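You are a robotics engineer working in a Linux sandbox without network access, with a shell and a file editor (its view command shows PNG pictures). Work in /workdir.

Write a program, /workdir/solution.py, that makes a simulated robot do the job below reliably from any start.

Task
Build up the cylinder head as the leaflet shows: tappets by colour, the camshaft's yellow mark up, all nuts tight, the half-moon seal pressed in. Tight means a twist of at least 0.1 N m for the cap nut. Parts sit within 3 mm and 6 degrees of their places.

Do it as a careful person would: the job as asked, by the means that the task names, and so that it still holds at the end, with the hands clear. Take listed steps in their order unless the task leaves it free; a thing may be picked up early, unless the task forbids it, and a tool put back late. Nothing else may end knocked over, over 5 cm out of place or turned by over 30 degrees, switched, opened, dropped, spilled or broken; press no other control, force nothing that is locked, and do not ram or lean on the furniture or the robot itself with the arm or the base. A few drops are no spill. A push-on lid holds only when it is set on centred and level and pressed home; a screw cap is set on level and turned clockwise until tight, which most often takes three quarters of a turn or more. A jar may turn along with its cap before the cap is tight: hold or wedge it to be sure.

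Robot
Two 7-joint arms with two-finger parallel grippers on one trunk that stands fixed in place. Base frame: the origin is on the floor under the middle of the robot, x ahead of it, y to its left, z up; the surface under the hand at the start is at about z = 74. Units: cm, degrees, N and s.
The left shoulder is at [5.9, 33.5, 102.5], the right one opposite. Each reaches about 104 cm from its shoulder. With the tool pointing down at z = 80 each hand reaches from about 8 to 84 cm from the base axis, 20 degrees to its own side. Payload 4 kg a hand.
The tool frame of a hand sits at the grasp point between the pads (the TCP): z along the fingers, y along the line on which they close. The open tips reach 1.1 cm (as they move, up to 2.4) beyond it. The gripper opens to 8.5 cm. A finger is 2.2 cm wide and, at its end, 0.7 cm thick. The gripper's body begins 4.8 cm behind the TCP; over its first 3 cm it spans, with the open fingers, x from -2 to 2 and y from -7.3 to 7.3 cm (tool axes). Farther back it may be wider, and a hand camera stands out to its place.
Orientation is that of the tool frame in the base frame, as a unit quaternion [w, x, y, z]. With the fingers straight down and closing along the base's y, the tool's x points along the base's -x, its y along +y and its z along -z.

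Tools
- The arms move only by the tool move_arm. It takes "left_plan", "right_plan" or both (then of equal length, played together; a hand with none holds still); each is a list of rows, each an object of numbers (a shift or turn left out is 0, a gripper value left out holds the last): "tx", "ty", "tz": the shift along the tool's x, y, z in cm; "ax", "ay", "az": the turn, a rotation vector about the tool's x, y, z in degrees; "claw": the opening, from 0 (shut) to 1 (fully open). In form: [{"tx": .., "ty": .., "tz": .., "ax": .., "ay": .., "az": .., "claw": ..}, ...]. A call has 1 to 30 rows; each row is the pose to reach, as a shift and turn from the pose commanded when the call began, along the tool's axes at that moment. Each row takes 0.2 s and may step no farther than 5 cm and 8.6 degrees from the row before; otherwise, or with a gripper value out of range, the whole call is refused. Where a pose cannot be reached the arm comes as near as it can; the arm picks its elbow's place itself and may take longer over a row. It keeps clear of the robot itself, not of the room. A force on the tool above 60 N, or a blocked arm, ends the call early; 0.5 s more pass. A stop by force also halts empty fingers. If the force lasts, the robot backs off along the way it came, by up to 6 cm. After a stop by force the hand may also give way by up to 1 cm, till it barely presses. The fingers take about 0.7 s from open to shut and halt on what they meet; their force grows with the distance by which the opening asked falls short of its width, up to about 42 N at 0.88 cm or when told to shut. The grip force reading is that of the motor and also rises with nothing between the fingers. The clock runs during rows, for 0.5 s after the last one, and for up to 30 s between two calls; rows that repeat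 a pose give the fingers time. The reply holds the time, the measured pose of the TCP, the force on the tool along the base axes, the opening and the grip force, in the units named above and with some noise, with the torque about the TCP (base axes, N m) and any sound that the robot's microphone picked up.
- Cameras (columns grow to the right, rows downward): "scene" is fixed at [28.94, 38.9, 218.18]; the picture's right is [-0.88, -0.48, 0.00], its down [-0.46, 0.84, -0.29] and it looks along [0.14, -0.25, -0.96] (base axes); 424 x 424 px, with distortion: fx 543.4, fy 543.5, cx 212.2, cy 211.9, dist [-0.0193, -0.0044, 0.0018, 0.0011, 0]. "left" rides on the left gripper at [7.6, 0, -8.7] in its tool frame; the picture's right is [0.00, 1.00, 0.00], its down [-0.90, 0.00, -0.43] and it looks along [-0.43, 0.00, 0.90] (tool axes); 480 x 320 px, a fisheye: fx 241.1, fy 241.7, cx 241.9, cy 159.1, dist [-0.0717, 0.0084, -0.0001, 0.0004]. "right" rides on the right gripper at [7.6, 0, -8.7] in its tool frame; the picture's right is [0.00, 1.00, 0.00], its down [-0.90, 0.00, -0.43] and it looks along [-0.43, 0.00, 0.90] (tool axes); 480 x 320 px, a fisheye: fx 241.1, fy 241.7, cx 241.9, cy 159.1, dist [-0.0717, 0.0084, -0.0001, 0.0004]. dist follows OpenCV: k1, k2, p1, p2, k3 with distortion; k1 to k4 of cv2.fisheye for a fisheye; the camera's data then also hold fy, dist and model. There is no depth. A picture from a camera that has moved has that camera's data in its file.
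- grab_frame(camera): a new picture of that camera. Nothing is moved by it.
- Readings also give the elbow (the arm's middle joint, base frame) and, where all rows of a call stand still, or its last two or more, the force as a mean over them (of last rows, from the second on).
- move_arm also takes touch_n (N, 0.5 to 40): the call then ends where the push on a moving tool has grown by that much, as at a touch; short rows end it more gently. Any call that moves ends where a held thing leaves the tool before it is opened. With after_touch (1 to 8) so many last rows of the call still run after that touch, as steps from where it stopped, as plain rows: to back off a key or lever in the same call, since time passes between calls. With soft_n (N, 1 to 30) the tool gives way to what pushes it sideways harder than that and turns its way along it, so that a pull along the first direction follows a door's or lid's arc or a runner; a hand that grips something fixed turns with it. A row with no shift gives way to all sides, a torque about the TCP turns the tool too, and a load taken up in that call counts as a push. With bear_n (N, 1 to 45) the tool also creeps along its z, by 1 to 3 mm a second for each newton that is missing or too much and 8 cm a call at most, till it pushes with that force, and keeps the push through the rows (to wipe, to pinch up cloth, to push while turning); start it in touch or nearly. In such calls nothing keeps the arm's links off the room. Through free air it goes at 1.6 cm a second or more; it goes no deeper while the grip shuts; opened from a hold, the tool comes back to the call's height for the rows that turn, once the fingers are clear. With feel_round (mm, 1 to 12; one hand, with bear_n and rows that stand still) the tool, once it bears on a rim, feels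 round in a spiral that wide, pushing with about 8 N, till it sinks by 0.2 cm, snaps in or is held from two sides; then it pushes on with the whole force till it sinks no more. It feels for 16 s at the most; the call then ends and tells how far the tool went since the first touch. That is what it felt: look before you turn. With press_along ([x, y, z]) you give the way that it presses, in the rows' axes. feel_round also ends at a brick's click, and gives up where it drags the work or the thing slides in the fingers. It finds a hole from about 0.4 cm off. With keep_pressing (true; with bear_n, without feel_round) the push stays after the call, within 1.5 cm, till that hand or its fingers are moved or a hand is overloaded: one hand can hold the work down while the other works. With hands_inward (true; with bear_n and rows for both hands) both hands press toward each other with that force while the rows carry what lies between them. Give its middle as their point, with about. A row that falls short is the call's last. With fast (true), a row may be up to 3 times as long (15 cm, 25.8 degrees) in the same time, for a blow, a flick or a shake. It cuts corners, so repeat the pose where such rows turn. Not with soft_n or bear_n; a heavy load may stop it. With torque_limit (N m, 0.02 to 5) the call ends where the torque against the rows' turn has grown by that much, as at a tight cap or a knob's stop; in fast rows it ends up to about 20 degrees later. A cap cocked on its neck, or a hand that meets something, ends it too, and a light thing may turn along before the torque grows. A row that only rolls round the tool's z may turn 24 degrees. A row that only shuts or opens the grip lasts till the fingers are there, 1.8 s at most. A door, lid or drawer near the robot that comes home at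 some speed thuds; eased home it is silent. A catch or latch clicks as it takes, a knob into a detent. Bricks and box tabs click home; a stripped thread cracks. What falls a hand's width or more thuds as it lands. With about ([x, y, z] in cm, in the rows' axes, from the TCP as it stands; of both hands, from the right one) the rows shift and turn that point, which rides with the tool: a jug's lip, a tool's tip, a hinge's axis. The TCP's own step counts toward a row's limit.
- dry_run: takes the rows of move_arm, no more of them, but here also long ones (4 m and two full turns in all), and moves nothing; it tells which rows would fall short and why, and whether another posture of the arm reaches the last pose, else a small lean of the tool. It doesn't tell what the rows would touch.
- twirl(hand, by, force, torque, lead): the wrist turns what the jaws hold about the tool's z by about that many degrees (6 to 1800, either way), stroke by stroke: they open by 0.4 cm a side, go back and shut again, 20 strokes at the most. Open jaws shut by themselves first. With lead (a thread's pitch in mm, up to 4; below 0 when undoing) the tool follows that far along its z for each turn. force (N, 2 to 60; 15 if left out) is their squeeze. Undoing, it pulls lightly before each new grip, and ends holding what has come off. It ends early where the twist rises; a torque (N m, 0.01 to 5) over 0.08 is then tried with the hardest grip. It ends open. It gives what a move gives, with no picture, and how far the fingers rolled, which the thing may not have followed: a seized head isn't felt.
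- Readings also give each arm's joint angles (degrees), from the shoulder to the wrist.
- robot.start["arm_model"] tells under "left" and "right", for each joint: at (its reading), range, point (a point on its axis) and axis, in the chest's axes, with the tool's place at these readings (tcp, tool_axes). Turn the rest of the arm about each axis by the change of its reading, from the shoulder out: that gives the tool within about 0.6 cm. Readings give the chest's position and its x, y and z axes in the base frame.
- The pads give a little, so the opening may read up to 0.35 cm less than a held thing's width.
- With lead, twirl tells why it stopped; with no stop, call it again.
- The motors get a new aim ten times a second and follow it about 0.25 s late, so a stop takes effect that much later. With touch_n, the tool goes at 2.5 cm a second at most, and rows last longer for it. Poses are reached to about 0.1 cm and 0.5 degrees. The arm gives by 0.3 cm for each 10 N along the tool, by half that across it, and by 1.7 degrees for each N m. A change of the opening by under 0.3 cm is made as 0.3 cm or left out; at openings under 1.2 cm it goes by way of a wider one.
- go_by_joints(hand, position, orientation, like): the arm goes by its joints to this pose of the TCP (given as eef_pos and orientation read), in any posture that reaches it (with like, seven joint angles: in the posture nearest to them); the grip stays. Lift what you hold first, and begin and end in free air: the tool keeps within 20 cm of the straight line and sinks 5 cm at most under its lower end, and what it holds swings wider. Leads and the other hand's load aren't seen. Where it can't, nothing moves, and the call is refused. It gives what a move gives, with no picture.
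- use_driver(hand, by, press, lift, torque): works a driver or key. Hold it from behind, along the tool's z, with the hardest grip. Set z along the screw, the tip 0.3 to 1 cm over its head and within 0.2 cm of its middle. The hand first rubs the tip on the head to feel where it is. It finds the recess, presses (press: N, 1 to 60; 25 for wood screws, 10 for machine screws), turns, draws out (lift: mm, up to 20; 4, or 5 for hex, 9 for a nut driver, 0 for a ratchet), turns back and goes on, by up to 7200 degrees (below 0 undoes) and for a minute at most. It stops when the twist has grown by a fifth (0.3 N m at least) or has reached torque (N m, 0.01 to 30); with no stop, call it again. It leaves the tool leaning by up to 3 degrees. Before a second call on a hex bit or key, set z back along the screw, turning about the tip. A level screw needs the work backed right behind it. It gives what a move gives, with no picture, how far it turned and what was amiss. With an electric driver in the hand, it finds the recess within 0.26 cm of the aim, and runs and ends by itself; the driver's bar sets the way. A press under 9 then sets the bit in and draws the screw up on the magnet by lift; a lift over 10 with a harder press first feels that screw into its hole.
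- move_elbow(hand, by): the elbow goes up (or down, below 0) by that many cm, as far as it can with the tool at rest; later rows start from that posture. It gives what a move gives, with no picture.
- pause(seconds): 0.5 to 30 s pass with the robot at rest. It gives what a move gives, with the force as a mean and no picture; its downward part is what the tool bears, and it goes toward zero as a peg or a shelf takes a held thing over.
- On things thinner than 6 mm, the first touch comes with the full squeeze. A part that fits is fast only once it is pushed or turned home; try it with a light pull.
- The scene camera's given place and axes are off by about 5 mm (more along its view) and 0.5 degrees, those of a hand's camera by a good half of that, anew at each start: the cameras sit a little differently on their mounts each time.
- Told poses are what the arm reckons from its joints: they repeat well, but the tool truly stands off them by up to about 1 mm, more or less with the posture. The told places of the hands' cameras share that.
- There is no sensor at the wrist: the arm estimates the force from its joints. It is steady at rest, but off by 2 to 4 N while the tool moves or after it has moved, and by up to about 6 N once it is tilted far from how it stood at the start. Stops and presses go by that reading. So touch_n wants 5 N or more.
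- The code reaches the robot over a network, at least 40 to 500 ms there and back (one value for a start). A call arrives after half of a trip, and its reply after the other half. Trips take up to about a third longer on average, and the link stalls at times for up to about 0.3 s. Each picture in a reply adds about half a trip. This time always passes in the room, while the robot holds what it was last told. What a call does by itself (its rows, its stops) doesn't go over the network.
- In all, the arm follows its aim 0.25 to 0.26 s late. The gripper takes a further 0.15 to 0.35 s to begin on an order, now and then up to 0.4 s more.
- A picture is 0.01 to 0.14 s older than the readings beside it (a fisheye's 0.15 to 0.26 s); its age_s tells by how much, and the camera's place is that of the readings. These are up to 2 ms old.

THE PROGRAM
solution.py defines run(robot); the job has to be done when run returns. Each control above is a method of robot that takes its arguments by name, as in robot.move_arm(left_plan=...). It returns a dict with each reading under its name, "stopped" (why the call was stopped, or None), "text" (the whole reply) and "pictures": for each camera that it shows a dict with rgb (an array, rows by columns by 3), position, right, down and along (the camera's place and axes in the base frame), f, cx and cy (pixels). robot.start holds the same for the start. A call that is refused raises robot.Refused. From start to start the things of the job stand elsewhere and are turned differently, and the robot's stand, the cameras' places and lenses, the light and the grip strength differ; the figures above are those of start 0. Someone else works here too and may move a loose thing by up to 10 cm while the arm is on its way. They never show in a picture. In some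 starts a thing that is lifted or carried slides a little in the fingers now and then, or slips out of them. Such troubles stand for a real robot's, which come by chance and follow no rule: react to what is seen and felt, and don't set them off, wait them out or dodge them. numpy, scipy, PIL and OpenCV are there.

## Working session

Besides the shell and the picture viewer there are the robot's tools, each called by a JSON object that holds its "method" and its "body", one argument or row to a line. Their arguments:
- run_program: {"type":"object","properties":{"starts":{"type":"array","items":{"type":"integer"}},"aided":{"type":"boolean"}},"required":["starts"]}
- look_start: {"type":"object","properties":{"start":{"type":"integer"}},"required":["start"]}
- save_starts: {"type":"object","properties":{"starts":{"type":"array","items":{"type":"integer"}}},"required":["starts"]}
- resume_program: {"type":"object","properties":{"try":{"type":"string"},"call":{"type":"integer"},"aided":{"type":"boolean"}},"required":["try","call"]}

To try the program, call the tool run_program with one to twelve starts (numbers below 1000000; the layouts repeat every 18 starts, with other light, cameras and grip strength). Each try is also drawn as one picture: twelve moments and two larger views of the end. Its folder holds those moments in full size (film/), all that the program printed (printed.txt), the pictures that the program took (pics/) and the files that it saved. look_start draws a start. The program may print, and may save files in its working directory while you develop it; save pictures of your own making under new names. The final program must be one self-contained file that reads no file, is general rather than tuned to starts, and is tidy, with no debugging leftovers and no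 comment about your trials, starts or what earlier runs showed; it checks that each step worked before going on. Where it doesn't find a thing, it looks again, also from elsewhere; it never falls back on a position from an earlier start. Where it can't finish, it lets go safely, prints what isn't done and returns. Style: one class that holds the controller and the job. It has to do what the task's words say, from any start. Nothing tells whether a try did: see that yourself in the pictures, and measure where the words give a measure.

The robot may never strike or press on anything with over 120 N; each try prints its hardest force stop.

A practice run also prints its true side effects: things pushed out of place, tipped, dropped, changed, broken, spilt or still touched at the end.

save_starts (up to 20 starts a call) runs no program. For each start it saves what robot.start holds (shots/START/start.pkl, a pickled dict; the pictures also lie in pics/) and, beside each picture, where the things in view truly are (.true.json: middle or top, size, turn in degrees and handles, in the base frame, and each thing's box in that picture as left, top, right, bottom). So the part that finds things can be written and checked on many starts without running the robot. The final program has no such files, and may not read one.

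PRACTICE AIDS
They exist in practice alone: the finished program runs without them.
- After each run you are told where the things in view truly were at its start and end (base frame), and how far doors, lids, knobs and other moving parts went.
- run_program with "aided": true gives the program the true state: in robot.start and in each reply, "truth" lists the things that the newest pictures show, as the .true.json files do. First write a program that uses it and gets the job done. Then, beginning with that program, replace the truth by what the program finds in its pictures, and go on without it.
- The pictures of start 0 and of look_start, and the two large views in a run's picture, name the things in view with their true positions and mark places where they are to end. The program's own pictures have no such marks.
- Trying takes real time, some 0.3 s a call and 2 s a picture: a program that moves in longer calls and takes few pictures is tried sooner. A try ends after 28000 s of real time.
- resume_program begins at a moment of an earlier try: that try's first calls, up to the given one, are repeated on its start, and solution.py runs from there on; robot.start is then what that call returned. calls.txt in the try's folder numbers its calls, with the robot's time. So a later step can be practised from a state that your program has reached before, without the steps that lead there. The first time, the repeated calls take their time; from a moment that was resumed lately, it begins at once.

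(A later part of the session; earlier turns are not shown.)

```bash
cd /workdir && cat p2c_shaft.py p2f_shape.py
```

```text
# ---------------------------------------------------------------- the camshaft

def shaft_axes(shaft):
    """Along the shaft toward its flange, level across it, and upward."""
    across = unit(shaft.yaw + 90)
    along = turn(-shaft.pitch * across) @ unit(shaft.yaw)
    return along, across, np.cross(along, across)


def shaft_outline(view, shaft, shifts):
    """How plainly both edges of the bare shaft show, for each station along it and each shift sideways."""
    along, across, _ = shaft_axes(shaft)
    stations = shaft.point + SHAFT_BARE[:, None] * along
    normal = np.cross(along, shaft.point - view.place)
    normal /= np.linalg.norm(normal)
    offsets = np.arange(shifts[0] - 1.9, shifts[-1] + 1.9, .05)
    strip = np.log(np.clip(sample(view, stations[:, None] + offsets[:, None] * normal), 0, None) + 20)
    edges = np.linalg.norm(gaussian_filter1d(strip, 1.5, axis=1, order=1), axis=2)
    edges = edges / (edges + .06) * in_picture(view, stations)[:, None]
    left, right, far_left, far_right = (np.array([np.interp(shifts * (normal @ across) + d, offsets, row) for row in edges])
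                                        for d in (-SHAFT_RADIUS, SHAFT_RADIUS, -1.6, 1.6))
    return np.sqrt(left * right) - .25 * (far_left + far_right)


def fit_shaft(views, shaft, reach):
    """The shaft moved sideways onto its outline in views from above, with a score for how plain that is."""
    shifts = np.arange(-reach, reach + .01, .025)
    share = (SHAFT_BARE - SHAFT_TIP) / (SHAFT_MARK - SHAFT_TIP)
    at_tip, at_flange = np.indices((len(shifts),) * 2)
    picks = np.rint(at_tip[..., None] * (1 - share) + at_flange[..., None] * share).astype(int)
    outline = np.mean([shaft_outline(view, shaft, shifts) for view in views], axis=0)
    lines = gaussian_filter(outline[np.arange(len(share)), picks].mean(2), 1.5)
    best = np.unravel_index(lines.argmax(), lines.shape)
    slope, shift = np.polyfit([SHAFT_TIP, SHAFT_MARK], shifts[list(best)], 1)
    return changed(shaft, point=shaft.point + shift * unit(shaft.yaw + 90), yaw=shaft.yaw + np.degrees(slope), score=lines[best])


def fit_mark(views, shaft):
    """The roll of the yellow mark about the shaft's axis and its shift along it, or None if it isn't seen."""
    along, across, upward = shaft_axes(shaft)
    bar = [(u, w, FLANGE_RADIUS) for u in np.linspace(-.5, .5, 7) for w in np.linspace(-.35, .35, 5)]
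    bar += [(-.55, w, r) for r in np.linspace(1.3, 2.2, 3) for w in np.linspace(-.35, .35, 5)]
    bar = np.array(bar) @ [along, across, upward]
    roll, shift = 0., 0.
    for rolls, shifts in ((np.arange(-108, 109, 6), np.arange(-1.5, 1.6, .25)), (np.arange(-9, 9.1, .5), np.arange(-.4, .41, .025))):
        rolled = np.array([bar @ turn((roll + r) * along).T for r in rolls])
        points = shaft.point + rolled[:, None] + (SHAFT_MARK + shift + shifts)[:, None, None] * along
        points = points.reshape(-1, len(bar), 3)
        yellow = 0
        for view in views:
            rgb = sample(view, points)
            yellow = yellow + (np.clip(strength(rgb, "yellow") / np.maximum(rgb[..., 0], 60) - .2, 0, 1) * in_picture(view, points)).mean(1)
        yellow = gaussian_filter(yellow.reshape(len(rolls), len(shifts)), 1.)
        i, j = np.unravel_index(yellow.argmax(), yellow.shape)
        roll, shift = roll + rolls[i], shift + shifts[j]
    return Record(roll=roll, shift=shift, score=yellow[i, j] / len(views)) if yellow[i, j] > .08 else None


def shaft_edges():
    """Points of the camshaft, along it, across the line of sight and toward the camera. Their weights tell how its edges run there:
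    lengthwise on the bare shaft, crosswise at the steps. They cancel out along any plain straight edge.
    """
    cams = [u - SHAFT_SEAT_U for u, _ in BORES]
    steps = [(u + side * .6, CAM_RADIUS) for u in cams for side in (-1, 1)] + [(u, CAM_RADIUS) for u in SHAFT_COLLARS]
    steps += [(SHAFT_TIP, SHAFT_RADIUS)] * 2 + [(SHAFT_MARK - .55, SHAFT_RADIUS), (SHAFT_MARK + .45, FLANGE_RADIUS)]
    across = np.linspace(-.9, .9, 5)
    edges = [(u, w, np.sqrt(radius ** 2 - w ** 2), -1 / len(steps)) for u, radius in steps for w in across]
    edges += [(u, w, np.sqrt(SHAFT_RADIUS ** 2 - w ** 2), 1 / len(SHAFT_BARE)) for u in SHAFT_BARE for w in across]
    return np.array(edges)[:, :3], np.array(edges)[:, 3] / len(across)


def normalised(vectors):
    return vectors / np.linalg.norm(vectors, axis=-1, keepdims=True)


def shaft_likeness(maps, points, ways):
    """How well the edge maps show a camshaft at each of these points, with its flange in each of these directions."""
    edges, weights = shaft_edges()
    total, shown = 0, 1.5
    for view in maps:
        across = normalised(np.cross(view.place - points, ways))
        places = points[:, None] + edges @ np.stack([ways, across, np.cross(ways, across)], 1)
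        pixels = project(view, places).astype(np.float32)
        dx, dy = normalised(project(view, places + .2 * ways[:, None]) - pixels).T
        layers = cv2.remap(view.layers, pixels[..., 0], pixels[..., 1], cv2.INTER_LINEAR).T
        seen = in_picture(view, places, 8, True) * weights
        lengthwise = seen.T * (layers[0] * (dx ** 2 - dy ** 2) + layers[1] * 2 * dx * dy)
        total = total + lengthwise[weights > 0].sum(0) + np.minimum(lengthwise[weights < 0].sum(0), 0)
        shown = shown + np.abs(seen).sum(1)
    return 2 * total / shown


def sight_shaft(view, z):
    """The point and direction at which one view looks most like a camshaft that lies level at this height."""
    plan, (edges, weights) = plan_view(view, at_height(view.place, z + 1.2), 36, 8), shaft_edges()
    layers = (edge_map(plan, "camshaft", 1.2).layers * in_picture(view, plan.points, 8, True)[..., None])[::2, ::2]
    points = slide_to_height(view, plan.points[::2, ::2], z).reshape(-1, 3)
    best = 0, None, None
    for yaw in range(0, 360, 2):
        patterns = np.zeros((2, 149, 149), np.float32)
        columns, rows, _ = np.rint(turn(yaw * UP) @ edges.T * 4 + 74).astype(int)
        np.add.at(patterns, ((weights < 0) * 1, rows, columns), weights)
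        lengthwise = layers[..., :2] @ unit(2 * yaw)[:2].astype(np.float32)
        bare, steps = (cv2.filter2D(lengthwise, -1, pattern, borderType=cv2.BORDER_CONSTANT) for pattern in patterns)
        match = bare + np.minimum(steps, 0)
        best = max(best, (match.max(), points[match.argmax()], unit(yaw)), key=lambda sight: sight[0])
    return best[1:]


def climb_shaft(maps, point, way, steps):
    """Shifts and swings a camshaft in ever smaller steps till the edge maps show it best."""
    nudges = np.array(list(product((0, -1, 1), repeat=5)))
    nudges = nudges[np.abs(nudges).sum(1) <= 2]
    for step in steps:
        for _ in range(8):
            across = normalised(np.cross(UP, way))
            frame = np.array([way, across, np.cross(way, across)])
            points, ways = point + step * nudges[:, :3] @ frame, normalised(way + step / 10 * nudges[:, 3:] @ frame[1:])
            scores = shaft_likeness(maps, points, ways)
            point, way = points[scores.argmax()], ways[scores.argmax()]
            if scores.argmax() == 0:
                break
    return changed(new_part("camshaft", point, bearing(way), pitch=np.degrees(np.arcsin(way[2]))), score=scores.max())


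def find_shaft(views):
    """The camshaft's likeliest pose but for its roll: what one view shows is slid and swung along its lines of sight till all agree."""
    rough, fine = ([edge_map(view, "camshaft", blur) for view in views] for blur in (1.3, .5))
    best = Record(score=0.)
    for z in (REST_Z, 75.9, 79., 81.5, RIM_Z, 87., 89.):
        for view in views:
            point, way = sight_shaft(view, z)
            across = normalised(np.cross(view.place - point, way))
            middles = slide_to_height(view, np.tile(point - SHAFT_SEAT_U * way, (9, 1)), z + np.linspace(-2, 2, 9))
            ways = [side * turn(swing * across) @ way for swing in range(-24, 25, 2) for side in (-1, 1)]
            middles, ways = np.array(list(product(middles, ways))).swapaxes(0, 1)
            scores = shaft_likeness(rough, middles + SHAFT_SEAT_U * ways, ways)
            k = scores.argmax()
            if scores[k] > .5 * best.score:
                best = max(best, climb_shaft(fine, middles[k] + SHAFT_SEAT_U * ways[k], ways[k], (.3, .15)), key=lambda shaft: shaft.score)
        if best.score > .185:
            break
    return best
```

```bash
cd /workdir && ls && wc -l p*.py dev.py x_*.py && cat build.sh
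```

```text
a.py
brief.sh
build.sh
cases
cases.py
cl.sh
crop.py
cs.sh
cv.py
dev.py
dl.sh
ds.py
e.py
ed.py
ev.py
geo.py
lg.sh
lib.py
mont.py
mp.py
o1
o2
old
p1_geom.py
p2_vision.py
p2b_parts.py
p2c_shaft.py
p2d_bench.py
p2e_search.py
p2f_shape.py
p3_robot.py
p4_work.py
pics
rings.py
runs
shots
slips.py
solution.py
st.py
start0
states
t1.py
t10.py
t11.py
t12.py
t13.py
t14.py
t15.py
t2.py
t3.py
t4.py
t5.py
t6.py
t7.py
t8.py
t9.py
tapeio.py
tp.py
truth.py
v
x_drag.py
x_drop.py
x_seal.py
x_topple.py
   248 p1_geom.py
   135 p2_vision.py
   140 p2b_parts.py
    58 p2c_shaft.py
   196 p2d_bench.py
   163 p2e_search.py
    87 p2f_shape.py
   551 p3_robot.py
   360 p4_work.py
    73 dev.py
    33 x_drag.py
    37 x_drop.py
    33 x_seal.py
    53 x_topple.py
  2167 total
#!/bin/bash
# build.sh TWIRL [tape upto]     (MAIN=file.py : dev experiment defining main(j))
cd /workdir
cat p1_geom.py p2_vision.py p2b_parts.py p2c_shaft.py p2d_bench.py p2e_search.py p2f_shape.py p3_robot.py p4_work.py dev.py $MAIN > solution.py
echo "TWIRL = ${1:-1200}" >> solution.py
M=None; [ -n "$MAIN" ] && M=main
if [ -n "$2" ]; then echo "def run(robot): dev_run(robot, load_tape('$2'), $3, main=$M)" >> solution.py
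else echo "def run(robot): dev_run(robot, main=$M)" >> solution.py; fi
python3 -c "import ast;ast.parse(open('solution.py').read())"
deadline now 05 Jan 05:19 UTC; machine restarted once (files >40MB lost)
run 014: twirl does 900deg/call (72 s), tight after ~2150; stop ok at torque .15; fingers roll over hex at ~.25 (no loosening). tapes now chunked (tapeio.load). ed.py: Ed(path).rep/.sub edit helper
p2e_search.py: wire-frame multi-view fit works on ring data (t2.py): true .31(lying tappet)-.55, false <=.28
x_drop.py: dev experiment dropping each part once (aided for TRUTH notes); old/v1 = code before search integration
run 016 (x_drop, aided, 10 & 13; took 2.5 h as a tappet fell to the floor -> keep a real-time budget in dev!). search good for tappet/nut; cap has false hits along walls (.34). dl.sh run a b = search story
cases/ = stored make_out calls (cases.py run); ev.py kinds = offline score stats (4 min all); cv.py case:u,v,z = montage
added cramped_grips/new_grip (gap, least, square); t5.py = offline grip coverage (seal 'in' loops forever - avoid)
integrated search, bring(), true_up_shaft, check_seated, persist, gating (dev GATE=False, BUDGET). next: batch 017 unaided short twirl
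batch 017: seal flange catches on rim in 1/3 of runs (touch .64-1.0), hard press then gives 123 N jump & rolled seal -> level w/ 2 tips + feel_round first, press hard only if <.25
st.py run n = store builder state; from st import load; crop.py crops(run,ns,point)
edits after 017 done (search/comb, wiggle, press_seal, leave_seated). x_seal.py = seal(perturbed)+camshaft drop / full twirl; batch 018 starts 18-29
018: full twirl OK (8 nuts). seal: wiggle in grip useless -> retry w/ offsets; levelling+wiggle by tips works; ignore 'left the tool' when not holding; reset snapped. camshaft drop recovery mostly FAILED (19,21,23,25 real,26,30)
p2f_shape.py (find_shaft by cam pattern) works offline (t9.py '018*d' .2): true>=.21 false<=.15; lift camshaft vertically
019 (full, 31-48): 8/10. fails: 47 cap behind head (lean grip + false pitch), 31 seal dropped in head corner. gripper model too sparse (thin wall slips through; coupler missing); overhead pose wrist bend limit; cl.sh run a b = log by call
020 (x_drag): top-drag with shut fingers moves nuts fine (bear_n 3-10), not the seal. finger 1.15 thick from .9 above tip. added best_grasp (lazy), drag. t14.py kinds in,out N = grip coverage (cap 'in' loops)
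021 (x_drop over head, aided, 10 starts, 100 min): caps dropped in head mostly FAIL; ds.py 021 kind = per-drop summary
```

```bash
cd /workdir && cat p4_work.py
```

```text
    # ------------------------------------------------------------ picking up and setting down

    def approach(self, seat):
        """Brings a hand over a part for this seat, looks at the part and settles on a grasp."""
        parts = self.listed(seat.kind)
        grasp = self.choose_grasp(seat, [part for part in parts if part.examined] or parts)
        hand, part = grasp.hand, grasp.part
        if part.kind == "camshaft" and not part.examined:
            self.examine_shaft(hand, part)
        elif not part.examined:
            self.travel(hand, *grip_pose(part, grasp.grip, HOVER), FULL_OPENING)
            self.find_again(self.look(hand), part)
        grasp = self.choose_grasp(seat, [part])
        point, axes = grip_pose(part, grasp.grip, HOVER)
        here, present = self.pose(grasp.hand)
        if np.linalg.norm(point - here) > 1 or angle_between(axes, present) > 8:
            self.travel(grasp.hand, point, axes, FULL_OPENING)
        return grasp

    def refine(self, view, part):
        """Takes an upright part's exact place from a view from just above it. Tells if it is there."""
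        if part.kind == "camshaft":
            seen = fit_shaft([view], part, .6)
            seen = changed(seen, yaw=part.yaw) if seen.score > .15 and not part.examined else None
        else:
            seen = measure(view, part) if stands_upright(part) else None
        if seen is None or flat_distance(seen.point, part.point) > (.4 if part.examined else .8):
            return False
        part.point = seen.point
        if part.kind not in TAPPETS:
            part.yaw += wrap(seen.yaw - part.yaw, 60 if part.kind == "nut" else 180)
        return True

    def close_on(self, hand, part, grip):
        """Lowers the fingers round a part and shuts them. On the camshaft they are moved along till they miss the cams."""
        heavy = part.kind == "camshaft"
        self.move(hand, *grip_pose(part, grip, 4.5 if heavy else 2.8), step=2., opening=grip.gap)
        if not self.refine(self.look(hand), part) and not part.examined:
            raise Mishap(f"the {part.kind} is not under the fingers")
        for shift in (0, -.2, .4, -.6) if heavy else (0,):
            part.point = part.point + shift * unit(part.yaw)
            self.move(hand, *grip_pose(part, grip, 3.5 if heavy else 1.8))
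            point, axes = grip_pose(part, grip)
            if self.feel(hand, point, axes, .4, 8.) and np.linalg.norm(self.pose(hand)[0] - point) > .25:
                note("NOTE met", self.pose(hand)[0] - point)
                break
            self.set_jaws(hand, grip.width - .5 if part.kind == "seal" else 0.)
            view = self.look(hand)
            if grip.least < self.opening(hand) < grip.width + .15:
                return view
            note("NOTE opening", self.opening(hand), grip.width)
            self.set_jaws(hand, grip.gap + .5 * heavy)
        part.failed.append(axes)
        raise Mishap(f"the {part.kind} was not gripped squarely")

    def pick(self, grasp):
        hand, part, grip = grasp.hand, grasp.part, grasp.grip
        try:
            view = self.close_on(hand, part, grip)
        except Mishap:
            self.lose(part)
            raise
        point, axes = self.pose(hand)
        offset = axes.T @ (part.point - point)
        offset[1] = -grip.axes[:, 1] @ grip.point
        self.forget(part)
        self.held = Record(hand=hand, part=part, grip=grip, offset=offset, opening=self.opening(hand))
        seen = self.see_held(view) if grasp.manner == "direct" else None
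        if seen and flat_distance(seen.point, part.point) < .4:
            self.held.offset = axes.T @ (seen.point - point)

    def drag(self, grasp):
        """Slides a part out of a corner with the shut fingers on its top."""
        hand, (point, axes) = grasp.hand, grip_pose(grasp.part, grasp.grip)
        grasp.part.failed.append(axes)
        self.lose(grasp.part)
        self.set_jaws(hand, 0.)
        self.move(hand, point + 2 * UP, axes, 2.)
        if self.feel(hand, point - .6 * UP, axes, .25, 6.) and self.pose(hand)[0][2] < point[2] + .3:
            start = self.pose(hand)
            self.play(hand, [start] * 3 + line(start, (start[0] + grasp.shift, axes), .2), bear_n=5)
        self.draw_back(hand, HOVER)

    def held_part(self):
        """The held part as it should stand now."""
        point, axes = self.pose(self.held.hand)
        return changed(self.held.part, point=point + axes @ self.held.offset, yaw=bearing(axes @ self.held.grip.axes[0]))

    def see_held(self, view):
        part = self.held_part()
        if part.kind == "camshaft":
            return part
        seen = measure_held_nut(view, part) if part.kind == "nut" else measure(view, part)
        if seen and part.kind == "seal":
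            closing = self.pose(self.held.hand)[1][:, 1]
            return changed(seen, point=seen.point - (seen.point - part.point) @ closing * closing)
        return seen

    def check_hold(self, view):
        """Makes sure that the part still sits in the hand as it was gripped."""
        hold = self.held
        seen = self.see_held(view)
        point, axes = self.pose(hold.hand)
        slide = axes.T @ (seen.point - point) - hold.offset if seen else None
        note("hold" if seen and np.linalg.norm(slide) < .15 else "HOLD", slide, self.opening(hold.hand) - hold.opening)
        if seen and np.linalg.norm(slide) > .22:
            raise Mishap(f"the {hold.part.kind} has slid in the fingers")
        if seen:
            hold.offset = hold.offset + .7 * slide

    def let_go(self, margin=.7, distance=3.):
        hold, self.held = self.held, None
        self.set_jaws(hold.hand, min(hold.grip.width + margin, FULL_OPENING))
        self.draw_back(hold.hand, distance)

    def set_down(self, takers):
        """Stands the held part on a free spot of the bench. The camshaft, or a part with no such spot, goes back where it lay."""
        hold, taken = self.held, []
        for _ in range(3):
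            part = hold.part if hold.part.kind == "camshaft" else self.choose_spot(hold, takers, taken) or hold.part
            point, axes = grip_pose(part, hold.grip)
            self.travel(hold.hand, *grip_pose(part, hold.grip, HOVER))
            self.move(hold.hand, *grip_pose(part, hold.grip, 5.), step=2.)
            self.feel(hold.hand, point + .6 * UP, axes, .5) or self.feel(hold.hand, point - .6 * UP, axes, .2, 6.)
            if self.pose(hold.hand)[0][2] < point[2] + 1.:
                break
            taken.append(part.point)
            self.draw_back(hold.hand, 5.)
        if part is not hold.part:
            stands = changed(self.held_part(), roll=part.roll, pitch=0.)
            part = resting(part.kind, at_height(middle_of(stands), TABLE_Z), stands.yaw, part.roll if is_fallen(part) else 0.)
        if stands_upright(hold.part) and hold.grip.square:
            self.loose.append(part)
        else:
            self.lose(part)
        self.let_go(JAW_MARGIN + .6, HOVER)

    def sits_in(self, part, seat):
        return stands_upright(part) and flat_distance(part.point, self.part_at(seat).point) < .4 and part.point[2] < seat.rest + .3

    def bring(self, seat):
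        """Ends with a hand holding a part in this seat. The part may have to be righted or passed to the other hand first."""
        for _ in range(7):
            if seat.kind == "camshaft":
                self.search_shaft()
            else:
                self.search(seat.kind)
            if not self.listed(seat.kind):
                raise Trouble("the part was not found")
            grasp = self.approach(seat)
            if grasp.manner == "drag":
                self.drag(grasp)
                continue
            self.pick(grasp)
            if grasp.manner == "direct" and seat.kind != "camshaft" and self.sits_in(grasp.part, seat):
                return
            point, axes = self.pose(grasp.hand)
            self.move(grasp.hand, point + HOVER * (UP if seat.kind == "camshaft" else -axes[:, 2]), step=1.5)
            if grasp.manner == "direct":
                return self.insert(seat)
            self.set_down(self.fitting_hands(seat))
        raise Mishap(f"the {seat.name} could not be brought")

    # ------------------------------------------------------------ fitting

    def seat_place(self, hand, seat, view=None):
        """Where this arm finds a seat, corrected by the nearest dots in a view."""
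        head = self.head_for[hand]
        place = on_head(head, seat.u, seat.v, seat.z)
        dots, total, weights = dot_places(head), np.zeros(3), .05
        for number, pixel in see_dots(view, head) if view else ():
            miss = slide_to_height(view, view.place + rays(view, pixel), FLOOR_Z) - dots[number]
            if np.linalg.norm(miss) < .4:
                weight = 1 / (1 + (flat_distance(dots[number], place) / 6) ** 2)
                total, weights = total + weight * miss, weights + weight
        note("dots", total / weights, weights)
        return place + total / weights

    def fitting_axes(self, seat):
        """The tool's axes that bring the held part into line with its seat."""
        hold, yaw = self.held, self.head_for[self.held.hand].yaw
        outward = self.outward(hold.hand, on_head(self.head, seat.u, seat.v, 0))
        if seat.kind == "nut":
            return tool_axes(outward)
        heading = yaw + 90 if seat.kind in TAPPETS else yaw + (90 if seat.kind == "camshaft" else 0) + bearing(hold.grip.axes[:, 0])
        return tool_axes(outward + wrap(heading - outward, 360 if seat.kind == "camshaft" else 180))

    def insert(self, seat):
        """Lowers the held part into or onto its seat till it touches there. Where it catches, it is tried a little to either side."""
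        hold = self.held
        hand, axes, heavy = hold.hand, self.fitting_axes(seat), seat.kind == "camshaft"
        over_studs = STUD_Z + 1.2 + (FLANGE_RADIUS if heavy else SIZE[seat.kind][2])

        def tool_at(z):
            return at_height(place, z) - axes @ hold.offset

        def aim():
            view = self.look(hand)
            self.check_hold(view)
            return self.seat_place(hand, seat, view)

        def is_down():
            return self.held_part().point[2] < seat.rest + (.45 if heavy else .25)

        place, self.snapped = self.seat_place(hand, seat), False
        self.travel(hand, tool_at(over_studs), axes)
        place = aim()
        self.move(hand, tool_at(over_studs - .4), axes)
        for shift in np.outer((0, .13, -.13, .26, -.26), axes[:, 0]):
            if not self.feel(hand, tool_at(seat.entry + .4) + shift, axes, .5):
                place = aim()
                self.move(hand, tool_at(seat.entry + .25) + shift, axes)
                self.feel(hand, tool_at(seat.rest - .35) + shift, axes, .2)
                if not is_down() and seat.kind != "seal":
                    self.play(hand, [self.pose(hand)] * 2, bear_n=8, feel_round=3)
                    note("blocked, felt round")
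                note("in", self.held_part().point - at_height(place, seat.rest), self.reading[hand + "_force"])
                if is_down():
                    return self.move(hand, tool_at(max(seat.rest, self.held_part().point[2] - .2)), axes) if heavy else None
            note("blocked", self.held_part().point - place, self.reading[hand + "_force"])
            self.draw_back(hand, 1.)
        raise Mishap(f"the {seat.name} did not go into its place")

    def tighten(self, hand, seat):
        """Runs the held nut down its stud till the twist has risen to each of the marks. A nut that binds at once is eased back."""
        lowest = self.pose(hand)[0][2] - (self.held_part().point[2] - seat.z)
        self.held, stops, eased = None, 0, False
        if TWIRL < 500:
            self.reading = self.robot.twirl(hand=hand, by=TWIRL, force=25, torque=.15, lead=1.25); return
        for _ in range(9):
            to_go = self.pose(hand)[0][2] - lowest
            self.reading = self.robot.twirl(hand=hand, by=180 if stops else 900, force=25, torque=NUT_TORQUES[stops],
                                            lead=NUT_PITCH if to_go > 0 else .1)
            note("twirl", self.reading["stopped"], self.pose(hand)[0][2] - lowest, self.reading["fingers rolled"], self.opening(hand))
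            stops = stops + 1 if "torque asked" in str(self.reading["stopped"]) else 0
            if stops and not eased and self.pose(hand)[0][2] > lowest + .45:
                self.reading = self.robot.twirl(hand=hand, by=-120, force=25)
                stops, eased = 0, True
            if stops == len(NUT_TORQUES):
                return
        self.lose(self.part_at(seat))
        raise Mishap(f"{seat.name} did not become tight")

    def press_seal(self, hand, seat):
        """Levels the seal gently with a finger on each end. Only once it lies low is it pressed hard, till it snaps home."""
        axes, place = self.pose(hand)[1], self.seat_place(hand, seat)

        def press(opening, force, shifts=(0,) * 8):
            home = place + tip_reach(opening) * UP
            self.set_jaws(hand, opening)
            self.feel(hand, home - .2 * UP, axes, .25, 6.)
            touch = self.pose(hand)[0] - home
            self.play(hand, [(self.pose(hand)[0] + shift * axes[:, 0], axes) for shift in shifts], bear_n=force)
            height = self.pose(hand)[0][2] - home[2]
            note("seal", force, touch, height, self.reading[hand + "_force"], self.reading.get("heard"))
            self.draw_back(hand, 2.5)
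            return height

        if any(press(2.4, force, shifts) < .25 for force, shifts in ((8, (0,) * 5), (10, 2 * WIGGLE), (15, 3 * WIGGLE))):
            for force in (25, 35, 44, 45):
                if press(1.3, force) < .12 and (self.snapped or force == 45):
                    return
        self.lose(self.part_at(seat))
        raise Mishap("the seal did not go home")

    def true_up_shaft(self, hand, seat):
        """Lifts the camshaft and turns it, a little at a time, till it lies in its saddles with the mark up."""
        for _ in range(14):
            shaft = self.shaft_in_saddles(hand, seat)
            if shaft is None:
                break
            if abs(shaft.roll) <= 3 and abs(head_coordinates(self.head_for[hand], shaft.point)[0] - seat.u) < .25:
                return
            self.loose.append(changed(shaft, roll=float(np.clip(shaft.roll, -20, 20))))
            self.bring(seat)
            hand = self.held.hand
            self.let_go()
        raise Mishap("the camshaft does not lie as it should")

    def leave_seated(self, seat):
        """Lets go of a tappet or cap and makes sure that it stays in its seat: by eye, or by touch if that leaves a doubt."""
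        hold, pose = self.held, self.pose(self.held.hand)
        hand, part = hold.hand, changed(self.part_at(seat), point=self.seat_place(hold.hand, seat))
        self.let_go()
        plainness = how_plain(self.look(hand), part)
        note("seated" if plainness > FAINT else "NOTE seated", seat.kind, plainness)
        if plainness < FAINT:
            self.feel(hand, *pose)
            self.held = hold
            self.set_jaws(hand, 0.)
            self.let_go()

    def fit(self, seat):
        self.bring(seat)
        hand = self.held.hand
        if seat.kind == "nut":
            self.tighten(hand, seat)
            self.draw_back(hand, 3.)
        elif seat.kind == "camshaft":
            self.let_go()
            self.true_up_shaft(hand, seat)
        elif seat.kind == "seal":
            self.let_go()
            self.press_seal(hand, seat)
        else:
            self.leave_seated(seat)

    # ------------------------------------------------------------ the job

    def recover(self):
        """Brings the hands into a safe state after a mishap: clear of the work and empty."""
        for hand in set(HANDS) - self.parked:
            if self.held is None:
                self.set_jaws(hand, min(self.opening(hand) + .5, FULL_OPENING))
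            if self.pose(hand)[0][2] < 88:
                self.draw_back(hand, HOVER)
        if self.held:
            self.set_down(HANDS)

    def persist(self, action, tries):
        """Does something, and after a mishap anew. Returns why it failed in the end, or None."""
        for attempt in range(tries):
            try:
                if attempt:
                    self.recover()
                return action()
            except (Mishap, self.robot.Refused) as mishap:
                note("MISHAP", mishap)
                reason = str(mishap)
            except Trouble as trouble:
                note("MISHAP TROUBLE", trouble)
                return str(trouble)
        return reason

    def assemble(self):
        """Takes the leaflet's steps in order, and none before the one ahead of it is complete."""
        for step in self.steps:
            for seat in sorted(step, key=lambda seat: len(self.fitting_hands(seat))):
                seat.trouble = self.persist(lambda: self.fit(seat), 12)
                seat.done = not seat.trouble
                if seat.trouble:
                    self.persist(self.recover, 2)
            if GATE and not all(seat.done for seat in step):
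                return

    def build(self):
        try:
            trouble = self.persist(self.survey, 2)
            if trouble:
                print(f"The job could not be begun: {trouble}.")
            else:
                self.assemble()
        finally:
            if self.seats(done=False):
                self.persist(self.recover, 2)
            for hand in HANDS:
                self.persist(lambda: self.park(hand), 2)
            for seat in self.seats(done=False):
                print(f"Not done: {seat.name} ({seat.trouble or 'not begun'}).")
```

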